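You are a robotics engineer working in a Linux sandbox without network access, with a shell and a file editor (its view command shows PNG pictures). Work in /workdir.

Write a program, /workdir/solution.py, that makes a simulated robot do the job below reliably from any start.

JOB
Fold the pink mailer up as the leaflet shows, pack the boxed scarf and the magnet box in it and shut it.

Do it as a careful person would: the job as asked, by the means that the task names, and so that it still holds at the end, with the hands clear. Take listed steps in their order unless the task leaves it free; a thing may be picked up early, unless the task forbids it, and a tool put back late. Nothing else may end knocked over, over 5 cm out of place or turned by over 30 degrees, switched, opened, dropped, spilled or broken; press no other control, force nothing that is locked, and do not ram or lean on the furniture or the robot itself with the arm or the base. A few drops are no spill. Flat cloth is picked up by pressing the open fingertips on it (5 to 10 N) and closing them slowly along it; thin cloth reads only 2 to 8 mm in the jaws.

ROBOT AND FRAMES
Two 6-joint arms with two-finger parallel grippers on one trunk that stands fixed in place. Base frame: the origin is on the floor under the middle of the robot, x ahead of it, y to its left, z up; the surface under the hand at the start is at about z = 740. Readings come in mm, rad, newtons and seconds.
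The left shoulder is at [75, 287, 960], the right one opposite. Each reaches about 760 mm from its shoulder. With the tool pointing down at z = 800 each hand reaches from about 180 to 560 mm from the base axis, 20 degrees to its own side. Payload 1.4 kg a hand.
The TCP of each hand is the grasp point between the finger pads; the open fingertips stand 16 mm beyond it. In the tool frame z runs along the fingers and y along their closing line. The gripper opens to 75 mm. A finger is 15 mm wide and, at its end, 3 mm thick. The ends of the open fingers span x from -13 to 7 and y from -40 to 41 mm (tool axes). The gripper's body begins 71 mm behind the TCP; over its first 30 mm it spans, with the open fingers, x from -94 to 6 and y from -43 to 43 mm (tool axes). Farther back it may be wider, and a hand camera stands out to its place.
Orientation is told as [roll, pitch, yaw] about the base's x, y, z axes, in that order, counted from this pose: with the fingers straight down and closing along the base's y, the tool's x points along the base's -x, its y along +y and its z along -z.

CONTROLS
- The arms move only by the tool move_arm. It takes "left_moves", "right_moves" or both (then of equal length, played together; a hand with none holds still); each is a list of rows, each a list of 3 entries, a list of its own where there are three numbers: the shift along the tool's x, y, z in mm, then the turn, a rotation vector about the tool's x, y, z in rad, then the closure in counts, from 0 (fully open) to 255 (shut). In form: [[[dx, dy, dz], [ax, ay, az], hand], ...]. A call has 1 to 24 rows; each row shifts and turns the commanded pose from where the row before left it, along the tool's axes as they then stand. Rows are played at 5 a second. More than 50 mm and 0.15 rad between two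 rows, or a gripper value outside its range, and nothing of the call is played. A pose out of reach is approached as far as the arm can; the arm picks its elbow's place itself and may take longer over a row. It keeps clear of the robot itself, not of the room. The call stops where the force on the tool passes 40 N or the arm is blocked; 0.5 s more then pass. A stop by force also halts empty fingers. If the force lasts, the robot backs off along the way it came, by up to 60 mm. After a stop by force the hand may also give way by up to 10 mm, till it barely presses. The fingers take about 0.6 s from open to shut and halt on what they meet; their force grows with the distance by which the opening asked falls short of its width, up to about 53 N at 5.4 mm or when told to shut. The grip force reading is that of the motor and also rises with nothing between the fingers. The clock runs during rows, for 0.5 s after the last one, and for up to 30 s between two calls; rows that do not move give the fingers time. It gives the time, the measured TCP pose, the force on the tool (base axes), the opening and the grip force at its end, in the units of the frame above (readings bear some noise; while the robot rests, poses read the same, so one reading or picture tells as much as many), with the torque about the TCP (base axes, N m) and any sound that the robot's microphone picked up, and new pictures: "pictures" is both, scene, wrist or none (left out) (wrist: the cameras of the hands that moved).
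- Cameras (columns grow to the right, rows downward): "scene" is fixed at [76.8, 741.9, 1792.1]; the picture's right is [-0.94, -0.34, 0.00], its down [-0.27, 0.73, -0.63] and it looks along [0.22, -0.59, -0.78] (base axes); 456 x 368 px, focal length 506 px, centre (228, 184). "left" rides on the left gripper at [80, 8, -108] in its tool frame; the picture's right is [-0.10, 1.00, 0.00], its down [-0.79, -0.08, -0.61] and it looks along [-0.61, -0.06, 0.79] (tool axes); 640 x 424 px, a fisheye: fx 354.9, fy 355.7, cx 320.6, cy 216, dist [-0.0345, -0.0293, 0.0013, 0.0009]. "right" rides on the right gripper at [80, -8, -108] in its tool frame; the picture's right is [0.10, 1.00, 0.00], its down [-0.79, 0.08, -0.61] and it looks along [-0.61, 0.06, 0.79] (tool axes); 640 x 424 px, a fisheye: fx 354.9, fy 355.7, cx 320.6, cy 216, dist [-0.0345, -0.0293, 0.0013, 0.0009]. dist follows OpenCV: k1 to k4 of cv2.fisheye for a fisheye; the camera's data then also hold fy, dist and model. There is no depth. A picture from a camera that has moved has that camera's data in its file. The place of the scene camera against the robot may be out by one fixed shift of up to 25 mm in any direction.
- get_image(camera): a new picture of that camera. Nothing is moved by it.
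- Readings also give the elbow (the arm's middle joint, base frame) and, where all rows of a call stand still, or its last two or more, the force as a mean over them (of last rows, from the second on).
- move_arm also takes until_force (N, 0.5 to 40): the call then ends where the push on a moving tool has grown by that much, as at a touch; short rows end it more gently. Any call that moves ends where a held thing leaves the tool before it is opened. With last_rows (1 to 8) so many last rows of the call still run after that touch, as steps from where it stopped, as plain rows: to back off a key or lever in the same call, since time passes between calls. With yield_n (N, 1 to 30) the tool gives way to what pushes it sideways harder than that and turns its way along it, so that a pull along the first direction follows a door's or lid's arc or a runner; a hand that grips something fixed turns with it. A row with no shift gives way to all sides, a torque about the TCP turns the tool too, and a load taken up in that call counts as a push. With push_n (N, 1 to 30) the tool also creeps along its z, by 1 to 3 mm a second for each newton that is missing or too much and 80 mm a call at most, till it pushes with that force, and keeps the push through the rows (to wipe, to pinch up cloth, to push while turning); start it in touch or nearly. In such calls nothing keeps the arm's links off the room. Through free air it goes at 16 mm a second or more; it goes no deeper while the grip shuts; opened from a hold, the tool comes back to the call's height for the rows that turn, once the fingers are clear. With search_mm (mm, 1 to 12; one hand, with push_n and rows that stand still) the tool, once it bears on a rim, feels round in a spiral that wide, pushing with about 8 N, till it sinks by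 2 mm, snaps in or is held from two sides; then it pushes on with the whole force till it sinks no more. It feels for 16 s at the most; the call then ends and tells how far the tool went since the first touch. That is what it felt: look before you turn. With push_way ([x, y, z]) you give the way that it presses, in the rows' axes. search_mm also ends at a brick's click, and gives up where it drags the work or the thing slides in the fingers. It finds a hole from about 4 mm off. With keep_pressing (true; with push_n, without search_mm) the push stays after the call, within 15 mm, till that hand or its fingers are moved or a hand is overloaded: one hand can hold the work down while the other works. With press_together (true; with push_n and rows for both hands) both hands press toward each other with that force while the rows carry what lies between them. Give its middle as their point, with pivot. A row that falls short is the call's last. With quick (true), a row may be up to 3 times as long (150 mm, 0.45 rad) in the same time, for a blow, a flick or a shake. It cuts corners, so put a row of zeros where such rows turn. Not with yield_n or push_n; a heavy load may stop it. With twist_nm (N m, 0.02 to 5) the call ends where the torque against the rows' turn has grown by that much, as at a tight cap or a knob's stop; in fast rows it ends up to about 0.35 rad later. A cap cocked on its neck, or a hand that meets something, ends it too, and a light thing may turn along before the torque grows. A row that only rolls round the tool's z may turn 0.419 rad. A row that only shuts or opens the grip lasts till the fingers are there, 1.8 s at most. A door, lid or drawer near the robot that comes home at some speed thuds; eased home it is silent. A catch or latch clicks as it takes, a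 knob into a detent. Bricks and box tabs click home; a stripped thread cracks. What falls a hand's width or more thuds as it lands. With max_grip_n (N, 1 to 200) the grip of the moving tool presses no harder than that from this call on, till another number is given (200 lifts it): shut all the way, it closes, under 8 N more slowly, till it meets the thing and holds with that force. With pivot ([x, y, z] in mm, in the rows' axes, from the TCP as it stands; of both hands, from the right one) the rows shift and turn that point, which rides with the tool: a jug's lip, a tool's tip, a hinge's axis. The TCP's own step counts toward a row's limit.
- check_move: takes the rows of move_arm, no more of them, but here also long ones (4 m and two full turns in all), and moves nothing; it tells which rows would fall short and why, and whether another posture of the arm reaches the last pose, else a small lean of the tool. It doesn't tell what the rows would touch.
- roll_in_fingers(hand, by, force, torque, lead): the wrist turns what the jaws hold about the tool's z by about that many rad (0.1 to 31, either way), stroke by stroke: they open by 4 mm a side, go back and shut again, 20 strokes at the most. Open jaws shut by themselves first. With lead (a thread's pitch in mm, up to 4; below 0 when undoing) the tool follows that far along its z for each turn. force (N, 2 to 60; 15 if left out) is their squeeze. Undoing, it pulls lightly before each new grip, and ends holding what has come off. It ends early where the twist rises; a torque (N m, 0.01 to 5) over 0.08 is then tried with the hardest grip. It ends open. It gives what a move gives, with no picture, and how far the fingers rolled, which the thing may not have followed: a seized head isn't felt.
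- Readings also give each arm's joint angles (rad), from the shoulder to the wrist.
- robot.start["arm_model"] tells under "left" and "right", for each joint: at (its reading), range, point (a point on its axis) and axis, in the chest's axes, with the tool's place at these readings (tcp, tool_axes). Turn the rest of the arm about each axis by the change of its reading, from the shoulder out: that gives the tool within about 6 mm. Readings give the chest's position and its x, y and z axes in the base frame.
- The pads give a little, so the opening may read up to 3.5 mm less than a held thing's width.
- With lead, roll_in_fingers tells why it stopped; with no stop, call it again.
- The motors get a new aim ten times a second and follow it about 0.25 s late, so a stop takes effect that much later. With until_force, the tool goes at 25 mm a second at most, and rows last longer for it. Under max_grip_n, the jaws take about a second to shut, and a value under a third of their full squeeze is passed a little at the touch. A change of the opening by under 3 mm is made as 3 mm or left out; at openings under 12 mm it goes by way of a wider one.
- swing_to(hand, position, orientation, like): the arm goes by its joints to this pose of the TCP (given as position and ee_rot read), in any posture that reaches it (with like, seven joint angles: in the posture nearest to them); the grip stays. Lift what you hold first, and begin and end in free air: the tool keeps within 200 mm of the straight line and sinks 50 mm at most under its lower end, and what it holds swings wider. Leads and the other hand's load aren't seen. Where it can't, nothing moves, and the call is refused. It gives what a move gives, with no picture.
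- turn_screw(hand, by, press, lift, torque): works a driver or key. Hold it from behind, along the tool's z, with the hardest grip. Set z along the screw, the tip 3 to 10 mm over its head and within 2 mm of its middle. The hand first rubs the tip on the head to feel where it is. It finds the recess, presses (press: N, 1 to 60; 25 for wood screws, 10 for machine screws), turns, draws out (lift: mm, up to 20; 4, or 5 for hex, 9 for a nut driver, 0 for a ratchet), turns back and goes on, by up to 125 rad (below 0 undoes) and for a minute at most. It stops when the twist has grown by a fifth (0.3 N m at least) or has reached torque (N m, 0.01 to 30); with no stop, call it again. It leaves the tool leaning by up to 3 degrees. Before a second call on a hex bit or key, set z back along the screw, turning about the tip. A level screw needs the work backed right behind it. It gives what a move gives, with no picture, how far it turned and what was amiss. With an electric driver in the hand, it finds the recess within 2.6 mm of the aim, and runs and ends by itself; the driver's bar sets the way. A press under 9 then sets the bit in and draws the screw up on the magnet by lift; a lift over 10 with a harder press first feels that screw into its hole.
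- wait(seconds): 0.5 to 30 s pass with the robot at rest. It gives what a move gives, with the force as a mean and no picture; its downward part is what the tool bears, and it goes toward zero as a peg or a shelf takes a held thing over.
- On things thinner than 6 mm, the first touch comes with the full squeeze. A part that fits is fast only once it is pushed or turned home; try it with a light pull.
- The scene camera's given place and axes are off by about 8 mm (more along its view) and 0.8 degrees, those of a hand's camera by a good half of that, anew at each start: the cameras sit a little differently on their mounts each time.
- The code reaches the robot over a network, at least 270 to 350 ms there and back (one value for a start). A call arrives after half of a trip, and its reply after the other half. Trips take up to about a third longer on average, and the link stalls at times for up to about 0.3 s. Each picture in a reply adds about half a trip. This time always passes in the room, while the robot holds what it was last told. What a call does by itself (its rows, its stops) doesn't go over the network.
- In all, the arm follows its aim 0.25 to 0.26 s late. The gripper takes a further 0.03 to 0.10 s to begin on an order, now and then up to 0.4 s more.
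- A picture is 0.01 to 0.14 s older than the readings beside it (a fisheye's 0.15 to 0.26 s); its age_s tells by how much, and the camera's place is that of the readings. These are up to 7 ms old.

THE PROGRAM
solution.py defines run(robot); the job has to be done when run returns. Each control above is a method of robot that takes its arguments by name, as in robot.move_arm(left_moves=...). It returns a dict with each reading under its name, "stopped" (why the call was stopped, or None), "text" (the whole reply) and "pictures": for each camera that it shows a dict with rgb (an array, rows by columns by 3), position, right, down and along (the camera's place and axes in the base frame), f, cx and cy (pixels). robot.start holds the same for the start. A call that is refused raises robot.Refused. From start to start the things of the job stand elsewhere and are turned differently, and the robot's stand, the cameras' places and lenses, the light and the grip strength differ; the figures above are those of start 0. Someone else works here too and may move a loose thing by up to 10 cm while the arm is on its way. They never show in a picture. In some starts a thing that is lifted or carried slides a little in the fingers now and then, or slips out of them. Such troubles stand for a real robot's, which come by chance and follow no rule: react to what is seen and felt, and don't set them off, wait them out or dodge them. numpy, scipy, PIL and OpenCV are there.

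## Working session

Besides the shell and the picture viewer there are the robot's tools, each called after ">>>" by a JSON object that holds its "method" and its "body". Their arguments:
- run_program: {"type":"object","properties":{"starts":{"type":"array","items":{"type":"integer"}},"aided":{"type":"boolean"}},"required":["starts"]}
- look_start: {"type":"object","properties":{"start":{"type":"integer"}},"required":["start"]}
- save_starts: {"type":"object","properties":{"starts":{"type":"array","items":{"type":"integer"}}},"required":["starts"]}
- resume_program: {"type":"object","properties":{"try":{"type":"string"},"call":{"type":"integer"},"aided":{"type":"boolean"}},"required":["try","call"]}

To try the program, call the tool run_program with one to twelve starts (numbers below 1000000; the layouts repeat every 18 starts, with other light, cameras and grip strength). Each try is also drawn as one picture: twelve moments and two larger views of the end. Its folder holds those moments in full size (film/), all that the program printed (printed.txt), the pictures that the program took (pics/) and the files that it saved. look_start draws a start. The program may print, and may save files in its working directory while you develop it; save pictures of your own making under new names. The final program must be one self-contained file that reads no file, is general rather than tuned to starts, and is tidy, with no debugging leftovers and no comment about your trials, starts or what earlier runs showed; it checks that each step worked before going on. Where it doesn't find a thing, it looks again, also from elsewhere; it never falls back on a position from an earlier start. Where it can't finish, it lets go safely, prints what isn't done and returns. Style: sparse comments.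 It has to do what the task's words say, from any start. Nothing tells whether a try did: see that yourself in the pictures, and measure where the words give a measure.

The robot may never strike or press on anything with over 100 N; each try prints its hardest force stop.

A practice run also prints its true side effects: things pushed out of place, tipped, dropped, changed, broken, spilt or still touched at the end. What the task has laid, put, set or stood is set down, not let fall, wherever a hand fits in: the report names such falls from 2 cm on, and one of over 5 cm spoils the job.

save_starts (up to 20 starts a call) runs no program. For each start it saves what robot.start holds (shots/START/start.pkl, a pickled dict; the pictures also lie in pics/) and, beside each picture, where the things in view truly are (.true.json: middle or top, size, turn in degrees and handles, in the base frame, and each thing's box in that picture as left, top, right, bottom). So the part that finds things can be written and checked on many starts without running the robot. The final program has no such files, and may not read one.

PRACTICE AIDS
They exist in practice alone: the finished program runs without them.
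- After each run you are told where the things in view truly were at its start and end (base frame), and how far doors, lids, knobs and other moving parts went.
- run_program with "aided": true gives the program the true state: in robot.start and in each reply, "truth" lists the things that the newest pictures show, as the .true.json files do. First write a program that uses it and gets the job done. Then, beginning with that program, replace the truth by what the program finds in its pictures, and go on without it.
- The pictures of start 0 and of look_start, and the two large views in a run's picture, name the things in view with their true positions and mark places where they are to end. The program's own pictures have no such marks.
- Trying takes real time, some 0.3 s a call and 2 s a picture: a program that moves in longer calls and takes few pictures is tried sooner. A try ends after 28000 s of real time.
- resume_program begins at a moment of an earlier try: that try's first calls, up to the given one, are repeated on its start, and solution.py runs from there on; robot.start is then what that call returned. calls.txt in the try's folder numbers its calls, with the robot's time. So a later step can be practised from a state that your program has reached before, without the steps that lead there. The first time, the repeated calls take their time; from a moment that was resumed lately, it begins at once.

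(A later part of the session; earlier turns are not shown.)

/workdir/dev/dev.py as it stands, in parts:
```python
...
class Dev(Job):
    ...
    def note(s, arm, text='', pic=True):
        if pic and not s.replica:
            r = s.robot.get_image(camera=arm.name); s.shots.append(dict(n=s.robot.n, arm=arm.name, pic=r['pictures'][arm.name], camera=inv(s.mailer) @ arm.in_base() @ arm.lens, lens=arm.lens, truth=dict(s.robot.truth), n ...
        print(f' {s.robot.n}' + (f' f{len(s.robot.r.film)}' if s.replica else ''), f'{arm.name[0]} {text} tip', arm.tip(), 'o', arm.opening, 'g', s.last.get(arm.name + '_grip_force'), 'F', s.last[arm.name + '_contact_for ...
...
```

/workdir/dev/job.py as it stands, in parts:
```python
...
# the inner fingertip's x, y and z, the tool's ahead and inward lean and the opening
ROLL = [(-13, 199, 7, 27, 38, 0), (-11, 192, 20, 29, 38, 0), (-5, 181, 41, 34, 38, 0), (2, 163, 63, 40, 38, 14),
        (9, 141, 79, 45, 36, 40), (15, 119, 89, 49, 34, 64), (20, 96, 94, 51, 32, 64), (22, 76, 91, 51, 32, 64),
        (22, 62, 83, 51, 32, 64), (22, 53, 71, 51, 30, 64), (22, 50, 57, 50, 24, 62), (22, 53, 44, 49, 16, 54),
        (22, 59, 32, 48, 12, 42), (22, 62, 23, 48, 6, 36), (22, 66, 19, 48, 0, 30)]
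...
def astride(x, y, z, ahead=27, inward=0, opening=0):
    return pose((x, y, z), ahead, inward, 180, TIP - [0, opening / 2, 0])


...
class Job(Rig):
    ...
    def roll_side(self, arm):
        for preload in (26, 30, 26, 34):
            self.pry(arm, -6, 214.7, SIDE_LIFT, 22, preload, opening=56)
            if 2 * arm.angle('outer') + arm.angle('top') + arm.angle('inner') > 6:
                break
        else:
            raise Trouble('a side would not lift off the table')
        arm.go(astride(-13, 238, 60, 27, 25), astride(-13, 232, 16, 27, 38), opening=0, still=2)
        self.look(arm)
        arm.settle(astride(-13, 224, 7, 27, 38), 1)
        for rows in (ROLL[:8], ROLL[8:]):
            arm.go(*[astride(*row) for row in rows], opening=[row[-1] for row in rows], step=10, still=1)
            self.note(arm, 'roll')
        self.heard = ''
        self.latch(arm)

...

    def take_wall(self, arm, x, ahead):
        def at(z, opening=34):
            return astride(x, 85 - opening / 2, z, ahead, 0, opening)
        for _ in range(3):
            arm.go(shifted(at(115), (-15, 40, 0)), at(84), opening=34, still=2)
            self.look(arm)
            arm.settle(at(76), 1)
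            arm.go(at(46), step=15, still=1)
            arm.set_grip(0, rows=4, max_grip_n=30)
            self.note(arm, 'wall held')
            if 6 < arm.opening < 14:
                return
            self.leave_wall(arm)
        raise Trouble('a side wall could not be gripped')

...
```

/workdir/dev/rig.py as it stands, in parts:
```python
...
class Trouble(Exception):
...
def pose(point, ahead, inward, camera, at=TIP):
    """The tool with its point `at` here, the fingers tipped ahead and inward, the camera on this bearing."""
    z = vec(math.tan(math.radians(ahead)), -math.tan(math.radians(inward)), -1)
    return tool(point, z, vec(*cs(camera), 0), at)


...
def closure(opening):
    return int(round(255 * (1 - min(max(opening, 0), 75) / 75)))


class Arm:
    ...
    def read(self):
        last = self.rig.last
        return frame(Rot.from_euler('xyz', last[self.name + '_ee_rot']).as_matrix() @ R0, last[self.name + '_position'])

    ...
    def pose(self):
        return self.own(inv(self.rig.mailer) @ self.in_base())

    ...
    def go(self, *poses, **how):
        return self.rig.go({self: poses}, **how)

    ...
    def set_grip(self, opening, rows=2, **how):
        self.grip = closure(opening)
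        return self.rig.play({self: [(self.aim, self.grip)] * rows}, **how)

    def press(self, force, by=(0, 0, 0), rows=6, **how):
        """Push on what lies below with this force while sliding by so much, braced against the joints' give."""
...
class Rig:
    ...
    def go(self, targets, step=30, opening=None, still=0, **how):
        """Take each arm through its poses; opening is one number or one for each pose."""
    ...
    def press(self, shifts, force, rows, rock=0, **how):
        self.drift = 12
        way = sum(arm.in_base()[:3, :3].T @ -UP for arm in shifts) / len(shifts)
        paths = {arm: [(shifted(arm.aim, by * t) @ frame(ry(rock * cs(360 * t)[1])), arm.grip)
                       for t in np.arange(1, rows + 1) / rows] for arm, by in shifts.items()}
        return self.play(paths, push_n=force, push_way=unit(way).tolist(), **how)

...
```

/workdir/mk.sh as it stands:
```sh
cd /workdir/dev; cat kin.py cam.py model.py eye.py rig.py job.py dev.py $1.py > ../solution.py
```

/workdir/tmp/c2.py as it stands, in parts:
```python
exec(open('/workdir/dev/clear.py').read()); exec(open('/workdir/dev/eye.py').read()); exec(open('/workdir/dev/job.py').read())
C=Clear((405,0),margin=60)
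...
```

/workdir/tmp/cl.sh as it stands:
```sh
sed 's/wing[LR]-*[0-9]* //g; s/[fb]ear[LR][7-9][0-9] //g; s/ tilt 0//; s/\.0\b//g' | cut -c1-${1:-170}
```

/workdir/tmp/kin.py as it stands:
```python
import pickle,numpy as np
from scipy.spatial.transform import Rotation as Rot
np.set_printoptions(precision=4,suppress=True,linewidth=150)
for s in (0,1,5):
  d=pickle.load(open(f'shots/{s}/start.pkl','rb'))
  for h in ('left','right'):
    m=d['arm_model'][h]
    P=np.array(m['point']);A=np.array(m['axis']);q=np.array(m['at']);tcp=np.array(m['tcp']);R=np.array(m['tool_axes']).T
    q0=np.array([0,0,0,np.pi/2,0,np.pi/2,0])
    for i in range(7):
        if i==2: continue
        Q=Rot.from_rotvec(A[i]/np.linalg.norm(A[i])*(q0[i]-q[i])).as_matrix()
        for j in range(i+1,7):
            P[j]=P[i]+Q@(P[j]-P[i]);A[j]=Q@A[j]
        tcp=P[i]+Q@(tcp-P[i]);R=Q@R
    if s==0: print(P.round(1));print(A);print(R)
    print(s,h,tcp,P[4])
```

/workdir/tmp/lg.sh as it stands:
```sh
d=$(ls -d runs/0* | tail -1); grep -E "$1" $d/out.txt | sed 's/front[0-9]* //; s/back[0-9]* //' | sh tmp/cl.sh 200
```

```bash
cd /workdir && python - <<'E'
s=open('dev/job.py').read()
a=s.index("ROLL = ["); b=s.index("ITEMS =")
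s=s[:a]+'''ROLL = [(-13, 199, 7, 27, 38, 0), (-11, 192, 20, 29, 38, 0), (-6, 181, 41, 33, 38, 0), (0, 163, 63, 38, 38, 14),
        (6, 141, 79, 43, 36, 40), (11, 119, 89, 46, 34, 64), (15, 96, 94, 48, 32, 64), (16, 76, 91, 48, 32, 64),
        (16, 62, 83, 48, 32, 64), (16, 53, 71, 48, 30, 64), (16, 50, 57, 47, 24, 62), (16, 53, 44, 46, 16, 54),
        (16, 59, 32, 45, 12, 42), (16, 62, 23, 45, 6, 36), (16, 66, 19, 45, 0, 30), (16, 71, 19, 45, 0, 22),
        (16, 75, 20, 45, 0, 17), (16, 79, 20, 45, 0, 13)]
'''+s[b:]
a=s.index("        for rows in (ROLL[:8]"); b=s.index("    def take_wall")
s=s[:a]+'''        for rows, step in ((ROLL[:8], 10), (ROLL[8:15], 10), (ROLL[15:], 2)):
            arm.go(*[astride(*row) for row in rows], opening=[row[-1] for row in rows], step=step, still=1)
            self.note(arm, 'roll', False)
        self.latch(arm)

    def latch(self, arm):
        """With the palm on the ridge, squeeze the tabs over their slots, then ease the fingers and press them home."""
        self.heard = ''
        arm.press(8, rows=6)
        self.note(arm, f'landed {math.degrees(math.asin(arm.pose()[0,2])):.1f}', False)
        for force in (16, 19, 22, 22):
            arm.press(force - 4, rows=4)
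            self.note(arm, f'pressed {math.degrees(math.asin(arm.pose()[0,2])):.1f}', False)
            arm.set_grip(0, rows=5, max_grip_n=28)
            self.note(arm, 'pinched', False)
            if 'click' in self.heard:
                arm.press(14, rows=3, keep_pressing=True)
                return
            arm.press(force, rows=3)
            arm.grip = closure(12.5)
            arm.press(force, rows=6)
            self.note(arm, f'eased {force} {math.degrees(math.asin(arm.pose()[0,2])):.1f}', False)
        raise Trouble('a side did not latch')

'''+s[b:]
open('dev/job.py','w').write(s)
E
sh mk.sh x10; python -c "import solution"
```

```text
(no output)
```

>>> {"method": "resume_program", "body": {"try": "025_start9", "call": 196, "aided": true}}

```text
start 9: the program ran to its end; ended at 441 s after 26 calls; force stops 0; side effects: mailer is still touched; mailer left side is still touched; mailer left inner is still touched; mailer left roll is still touched; picture: runs/035_start9/film.png
truly, at the start (base frame, mm): pink mailer middle [381.0, 70.0, 741.0], turned -90.0 degrees; boxed scarf middle [460.0, 415.0, 749.0], turned -60.0 degrees; pink mailer inside top [385.0, 70.0, 743.0], turned -90.0 degrees; magnet box middle [408.0, -241.0, 748.0], turned -82.0 degrees; pink mailer left front ear middle [298.0, 179.0, 741.0], turned to -0.0 degrees (shut 90.0, open 0.0); pink mailer right front ear middle [298.0, -39.0, 741.0], turned to -0.0 degrees (shut 90.0, open 0.0); pink mailer left outer wall middle [381.0, 189.0, 741.0], turned to -0.0 degrees (shut 90.0, open 0.0); pink mailer left wall top middle [381.0, 223.0, 741.0], turned to 0.0 degrees (shut 90.0, open 0.0); pink mailer front wall middle [297.0, 70.0, 741.0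], turned to 0.0 degrees (shut 90.0, open 0.0); pink mailer right outer wall middle [381.0, -49.0, 741.0], turned to -0.0 degrees (shut 90.0, open 0.0); pink mailer right wall top middle [381.0, -83.0, 741.0], turned to 0.0 degrees (shut 90.0, open 0.0); pink mailer left inner wall middle [381.0, 256.0, 741.0], turned to 0.0 degrees (shut 90.0, open 0.0); pink mailer right inner wall middle [381.0, -116.0, 741.0], turned to 0.0 degrees (shut 90.0, open 0.0); pink mailer left back ear middle [464.0, 179.0, 741.0], turned to 0.0 degrees (shut 90.0, open 0.0); pink mailer right back ear middle [464.0, -39.0, 741.0], turned to 0.0 degrees (shut 90.0, open 0.0); pink mailer back wall middle [466.0, 70.0, 741.0], turned to -0.0 degrees (shut 90.0, open 0.0)
truly, at the end (base frame, mm): pink mailer middle [434.0, 80.0, 741.0], turned -94.0 degrees; boxed scarf middle [460.0, 415.0, 749.0], turned -60.0 degrees; magnet box middle [408.0, -241.0, 748.0], turned -82.0 degrees; pink mailer left outer wall middle [440.0, 168.0, 772.0], turned to 89.6 degrees (shut 90.0, open 0.0); pink mailer left inner wall middle [440.0, 161.0, 773.0], turned to 92.1 degrees (shut 90.0, open 0.0); pink mailer left back ear middle [471.0, 163.0, 771.0], turned to 89.5 degrees (shut 90.0, open 0.0); pink mailer left wall top middle [440.0, 165.0, 803.0], turned to 88.4 degrees (shut 90.0, open 0.0); pink mailer right front ear middle [398.0, -2.0, 771.0], turned to 91.9 degrees (shut 90.0, open 0.0); pink mailer left front ear middle [409.0, 167.0, 771.0], turned to 89.5 degrees (shut 90.0, open 0.0); pink mailer right back ear middle [460.0, -10.0, 771.0], turned to 83.0 degrees (shut 90.0, open 0.0); pink mailer right outer wall middle [427.0, -39.0, 742.0], turned to 0.8 degrees (shut 90.0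, open 0.0); pink mailer front wall middle [380.0, 83.0, 772.0], turned to 88.1 degrees (shut 90.0, open 0.0); pink mailer back wall middle [489.0, 76.0, 772.0], turned to 88.0 degrees (shut 90.0, open 0.0); pink mailer left lid wing middle [498.0, 175.0, 855.0], turned to 1.3 degrees (shut 90.0, open 0.0); pink mailer right wall top middle [425.0, -73.0, 742.0], turned to 0.1 degrees (shut 90.0, open 0.0); pink mailer lid middle [492.0, 76.0, 855.0], turned to 0.1 degrees (shut 90.0, open 0.0)
truly, parts that move: pink mailer left front ear turns from 90 (shut) to 0 (open) degrees: -0 at the start, -0 to 90.1 on the way, 89.5 at the end; pink mailer right front ear turns from 90 (shut) to 0 (open) degrees: -0 at the start, -0 to 93.7 on the way, 91.9 at the end; pink mailer left outer wall turns from 90 (shut) to 0 (open) degrees: -0 at the start, -0 to 90.4 on the way, 89.6 at the end; pink mailer left wall top turns from 90 (shut) to 0 (open) degrees: 0 at the start, 0 to 88.4 on the way, 88.4 at the end; pink mailer front wall turns from 90 (shut) to 0 (open) degrees: 0 at the start, 0 to 90.3 on the way, 88.1 at the end; pink mailer right outer wall turns from 90 (shut) to 0 (open) degrees: -0 at the start, -0 to 0.8 on the way, 0.8 at the end; pink mailer right wall top turns from 90 (shut) to 0 (open) degrees: 0 at the start, 0 to 0.1 on the way, 0.1 at the end; pink mailer left inner wall turns from 90 (shut) to 0 (open) degrees: 0 at the start, -0.8 to 109.2 on the way, 92.1 at the end
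```

```bash
cd /workdir; sh tmp/lg.sh 'roll|pinch|grip|pressed|===|heard|!|Error|Trouble|landed|eased'
```

```text
 211 l roll tip [ 16.7 104.5  74.8] o 63.9 g 0.1 F [-1.4, 3.1, 4.2] outerL82 topL37 innerL5 M [431, 77] -4
 212 l roll tip [23.7 71.5 27.4] o 30.3 g 0.6 F [-2.6, 0.3, 3] outerL90 topL82 innerL85 M [431, 77] -3
 213 l roll tip [23.9 72.8 28.2] o 13.3 g 6.2 F [0.8, -5.3, 1.5] outerL89 topL72 innerL101 M [432, 79] -3
 214 l landed 48.1 tip [24.7 72.3 24. ] o 13.3 g 5.9 F [1.6, -2, 3.6] outerL89 topL71 innerL103 M [432, 79] -3
   ! 215 stopped in row 4 (left hand): the held thing left the tool; the commanded pose is now the measured one
 215 l pressed 49.9 tip [27.4 71.9 19.5] o 12.9 g 3.3 F [-3.1, 1.2, 6.1] outerL90 topL70 innerL105 M [432, 79] -3
 216 l pinched tip [27.5 72.9 20. ] o 9.9 g 24.7 F [-1.2, -1.2, 1] outerL90 topL70 innerL109 M [433, 79] -3
   ! 218 heard: click, click
 218 l eased 16 53.5 tip [28.6 71.8 19. ] o 12.2 g 0.6 F [-13.3, 3.9, 29.2] outerL90 topL87 innerL94 M [433, 80] -3
 219 l pressed 53.2 tip [28.7 72.1 18.7] o 12.6 g 1.1 F [-12.2, 4.8, 29.4] outerL90 topL86 innerL94 M [434, 80] -4
 220 l pinched tip [29.2 72.1 18.8] o 9.5 g 28.9 F [-9.9, 6.2, 27.6] outerL90 topL88 innerL92 M [434, 80] -4
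=== s_side1 call 222 t 441 outerL90 topL88 innerL92 wingR-21
```

```bash
cd /workdir && ls && wc -l dev/*.py && cat dev/rig.py
```

```text
dev
mk.sh
pics
runs
shots
solution.py
start0
tmp
    63 dev/base1.py
    33 dev/cam.py
    54 dev/clear.py
   120 dev/dev.py
    47 dev/exp.py
   313 dev/eye.py
     6 dev/film.py
    27 dev/fork.py
    13 dev/hdr.py
     4 dev/ids.py
   591 dev/job.py
    93 dev/kin.py
    55 dev/model.py
     8 dev/off.py
    14 dev/rep.py
   247 dev/rig.py
    13 dev/sheet.py
   207 dev/sim.py
    85 dev/track0.py
     9 dev/try.py
    29 dev/var.py
    25 dev/x1.py
     5 dev/x10.py
    64 dev/x2.py
    80 dev/x3.py
    89 dev/x4.py
    65 dev/x5.py
    70 dev/x6.py
    28 dev/x7.py
    47 dev/x8.py
    31 dev/x9.py
  2535 total


TIP = vec(3, 0, 14.5)
UP = vec(0, 0, 1)
STIFFNESS = vec(300, 300, 300, 33, 20, 13) * 1000
TRUNK = vec(-60, -430, 835), vec(175, 430, 890)
MIRROR = np.diag([1.0, -1.0, 1.0, 1.0])


class Trouble(Exception):
    pass


def cs(deg):
    return math.cos(math.radians(deg)), math.sin(math.radians(deg))


def tool(point, z, x, at=TIP):
    z = unit(z)
    x = unit(x - z * (z @ x))
    R = np.c_[x, np.cross(z, x), z]
    return frame(R, np.asarray(point, float) - R @ at)


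def pose(point, ahead, inward, camera, at=TIP):
    """The tool with its point `at` here, the fingers tipped ahead and inward, the camera on this bearing."""
    z = vec(math.tan(math.radians(ahead)), -math.tan(math.radians(inward)), -1)
    return tool(point, z, vec(*cs(camera), 0), at)


def shifted(T, by):
    return frame(T[:3, :3], T[:3, 3] + by)


def between(A, B, step, turn=0.12):
    w, d = rv(A[:3, :3].T @ B[:3, :3]), B[:3, 3] - A[:3, 3]
    n = max(1, math.ceil(np.linalg.norm(d) / step), math.ceil(np.linalg.norm(w) / turn))
    return [frame(A[:3, :3] @ rm(w * k / n), A[:3, 3] + d * k / n) for k in range(1, n + 1)]


def closure(opening):
    return int(round(255 * (1 - min(max(opening, 0), 75) / 75)))


class Arm:
    """Poses are in the mailer's frame, mirrored for the right arm so that +y is the arm's own side."""

    def __init__(self, rig, name):
        self.rig, self.name, self.s = rig, name, SIDE[name]
        self.offset = np.zeros(6)
        self.sag = np.zeros(6)
        self.brace = np.zeros(3)
        self.holding = 0
        self.lens = None
        self.seen = False
        self.aim = self.read()
        self.grip = closure(self.opening)

    @property
    def opening(self):
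        return self.rig.last[self.name + '_opening']

    @property
    def other(self):
        return self.rig.right if self.s > 0 else self.rig.left

    def angle(self, name):
        return self.rig.angles[name if name in PANELS else part(name, self.s)]

    def own(self, T):
        return T if self.s > 0 else MIRROR @ T @ MIRROR

    def read(self):
        last = self.rig.last
        return frame(Rot.from_euler('xyz', last[self.name + '_ee_rot']).as_matrix() @ R0, last[self.name + '_position'])

    def q(self):
        return joints(self.name, self.read())[0]

    def in_base(self):
        return links(self.name, self.q() + self.offset)[-1]

    def pose(self):
        return self.own(inv(self.rig.mailer) @ self.in_base())

    def tip(self, at=TIP):
        return apply(self.pose(), at)

    def solve(self, T):
        return joints(self.name, self.rig.mailer @ self.own(T))[0] - self.offset

    def slack(self, T):
        U = self.rig.mailer @ self.own(T)
        V = links(self.name, self.solve(T))[-1]
        camera = apply(V, [80, 8 * self.s, -117])
        gap = np.linalg.norm(camera - np.clip(camera, *TRUNK)) - 40
        return min(joints(self.name, U)[1], joints(self.name, V)[1], gap / 150)

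    def within_reach(self, T):
        """T itself, or T leaned a little about the fingertip where the arm would pass a limit or meet the trunk."""
        tip = apply(T, TIP)

        def lean(w):
            return frame(rm(w), tip - rm(w) @ tip) @ T
        for _ in range(40):
            slack = self.slack(T)
            if slack > 0.015:
                return T
            T = lean(0.018 * unit([self.slack(lean(w)) - slack + 1e-9 for w in np.eye(3) * .004]))
        raise Trouble(f'the {self.name} arm does not reach {tip.round()}')

    def route(self, poses, step):
        out, A, self.brace = [], self.aim, np.zeros(3)
        for T in map(self.within_reach, poses):
            q = np.clip(self.solve(T) + self.sag, LIMITS[:, 0] + .01, LIMITS[:, 1] - .01)
            B = links(self.name, q)[-1]
            leg = between(A, B, step)
            if min(joints(self.name, U)[1] for U in leg) < 0:
                q0, leg = joints(self.name, A)[0], [A]
                for t in np.linspace(0, 1, 2 + int(abs(q - q0).max() / .08))[1:]:
                    leg += between(leg[-1], links(self.name, q0 + t * (q - q0))[-1], step)
                leg = leg[1:]
            out.append(leg)
            A = B
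        return out

    def go(self, *poses, **how):
        return self.rig.go({self: poses}, **how)

    def settle(self, T, tries=2, near=1.2, **how):
        """Come to rest at T, making up for sag and friction."""
        T = self.within_reach(T)
        self.go(T, still=2, **how)
        for _ in range(tries):
            if np.linalg.norm(self.tip() - apply(T, TIP)) < near:
                break
            self.sag = np.clip(self.sag + 0.9 * (self.solve(T) - self.q()), -.06, .06)
            self.go(T, still=2)

    def set_grip(self, opening, rows=2, **how):
        self.grip = closure(opening)
        return self.rig.play({self: [(self.aim, self.grip)] * rows}, **how)

    def press(self, force, by=(0, 0, 0), rows=6, **how):
        """Push on what lies below with this force while sliding by so much, braced against the joints' give."""
        q = self.q()
        J = np.array([apply(links(self.name, q + d)[-1] - links(self.name, q)[-1], TIP) for d in np.eye(6) * .001]) * 1000
        before, self.brace = self.brace, J[:, 2] / STIFFNESS @ J * [-.7, -.7, 0] * max(force - 5, 0)
        by = self.rig.mailer[:3, :3] @ (vec(1, self.s, 1) * by) + self.brace - before
        done = self.rig.press({self: by}, force, rows, **how)
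        self.holding = force if done and 'keep_pressing' in how else 0
        return done

    def level(self, by):
        """Pressing lets the robot's own aim creep down; take its height from the readings again."""
        self.aim = shifted(self.aim, UP * (self.read()[2, 3] + by - self.aim[2, 3]))

    def rise(self, by):
        self.sag, start = np.zeros(6), self.read()[2, 3]
        for _ in range(4):
            path, self.brace = between(self.aim, shifted(self.aim, UP * by - self.brace), 12), np.zeros(3)
            self.rig.play({self: [(T, self.grip) for T in path + path[-1:]]})
            if self.read()[2, 3] > start + 5:
                break
        self.level(1)


class Rig:
    def __init__(self, robot):
        self.robot, self.last = robot, robot.start
        self.mailer = np.eye(4)
        self.angles = dict.fromkeys(CREASES, 0.0)
        self.left, self.right = Arm(self, 'left'), Arm(self, 'right')
        self.arms = (self.left, self.right)
        self.heard = ''
        self.drift = 2

    def go(self, targets, step=30, opening=None, still=0, **how):
        """Take each arm through its poses; opening is one number or one for each pose."""
        legs = {arm: arm.route(poses, step) for arm, poses in targets.items()}
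        paths = {}
        for arm, route in legs.items():
            grips = [arm.grip] * len(route) if opening is None else \
                [closure(o) for o in np.broadcast_to(opening, len(route))]
            paths[arm], before = [], arm.grip
            for leg, grip in zip(route, grips):
                paths[arm] += [(T, round(before + (grip - before) * (k + 1) / len(leg))) for k, T in enumerate(leg)]
                before = grip
        n = max(map(len, paths.values())) + still
        return self.play({arm: p + p[-1:] * (n - len(p)) for arm, p in paths.items()}, **how)

    def set_grips(self, opening, rows=3, **how):
        return self.play({arm: [(arm.aim, closure(opening))] * rows for arm in self.arms}, **how)

    def press(self, shifts, force, rows, rock=0, **how):
        self.drift = 12
        way = sum(arm.in_base()[:3, :3].T @ -UP for arm in shifts) / len(shifts)
        paths = {arm: [(shifted(arm.aim, by * t) @ frame(ry(rock * cs(360 * t)[1])), arm.grip)
                       for t in np.arange(1, rows + 1) / rows] for arm, by in shifts.items()}
        return self.play(paths, push_n=force, push_way=unit(way).tolist(), **how)

    def play(self, paths, **how):
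        """Send the rows; False if the robot cut them short."""
        n, first = len(next(iter(paths.values()))), 0
        while first < n:
            rows = {}
            for arm, path in paths.items():
                rows[arm.name + '_moves'] = moves = []
                for T, grip in path[first:first + 24]:
                    T = between(arm.aim, T, 48, .145)[0]
                    d = inv(arm.aim) @ T
                    moves.append([d[:3, 3].tolist(), rv(d[:3, :3]).tolist(), int(grip)])
                    arm.aim, arm.grip = T, grip
            self.last = self.robot.move_arm(**rows, pictures='none', **how)
            text = self.last['text']
            self.heard += ' '.join(line for line in text.split('\n') if line.startswith(('heard', 'sound')))
            short = bool(self.last['stopped']) or 'out of reach' in text or 'would meet' in text
            for arm in paths:
                arm.holding = 0
                if short:
                    arm.aim, arm.brace = arm.read(), np.zeros(3)
                elif 'push_n' in how:
                    arm.level(-how['push_n'] / 3)
            slipped = re.search(r'stopped in row (\d+).*left the tool', text)
            if short and not slipped:
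                for arm in self.arms:
                    if arm.holding:
                        arm.press(arm.holding, keep_pressing=True)
                return False
            first += int(slipped[1]) if slipped else 24
        return True

    def fuse(self, arm, hand):
        """Share what a picture told of the hand's place between the mailer's place and the arm's offsets."""
        M, q = self.mailer, arm.q()
        loose = np.radians(vec(.3, .5, .5, .9, .9, .9) if arm.seen else vec(2, 2, 2, 3, 3, 3))

        def place(x):
            return M @ frame(rz(x[2]), [x[0], x[1], 0])

        def misfit(x):
            offset = joints(arm.name, place(x) @ hand)[0] - q
            return np.r_[(offset - arm.offset) / loose, offset / .08, x / (self.drift * vec(1, 1, .35))]

        self.mailer = place(least_squares(misfit, np.zeros(3), diff_step=None).x)
        arm.offset = joints(arm.name, self.mailer @ hand)[0] - q
        arm.seen, self.drift = True, 3
```

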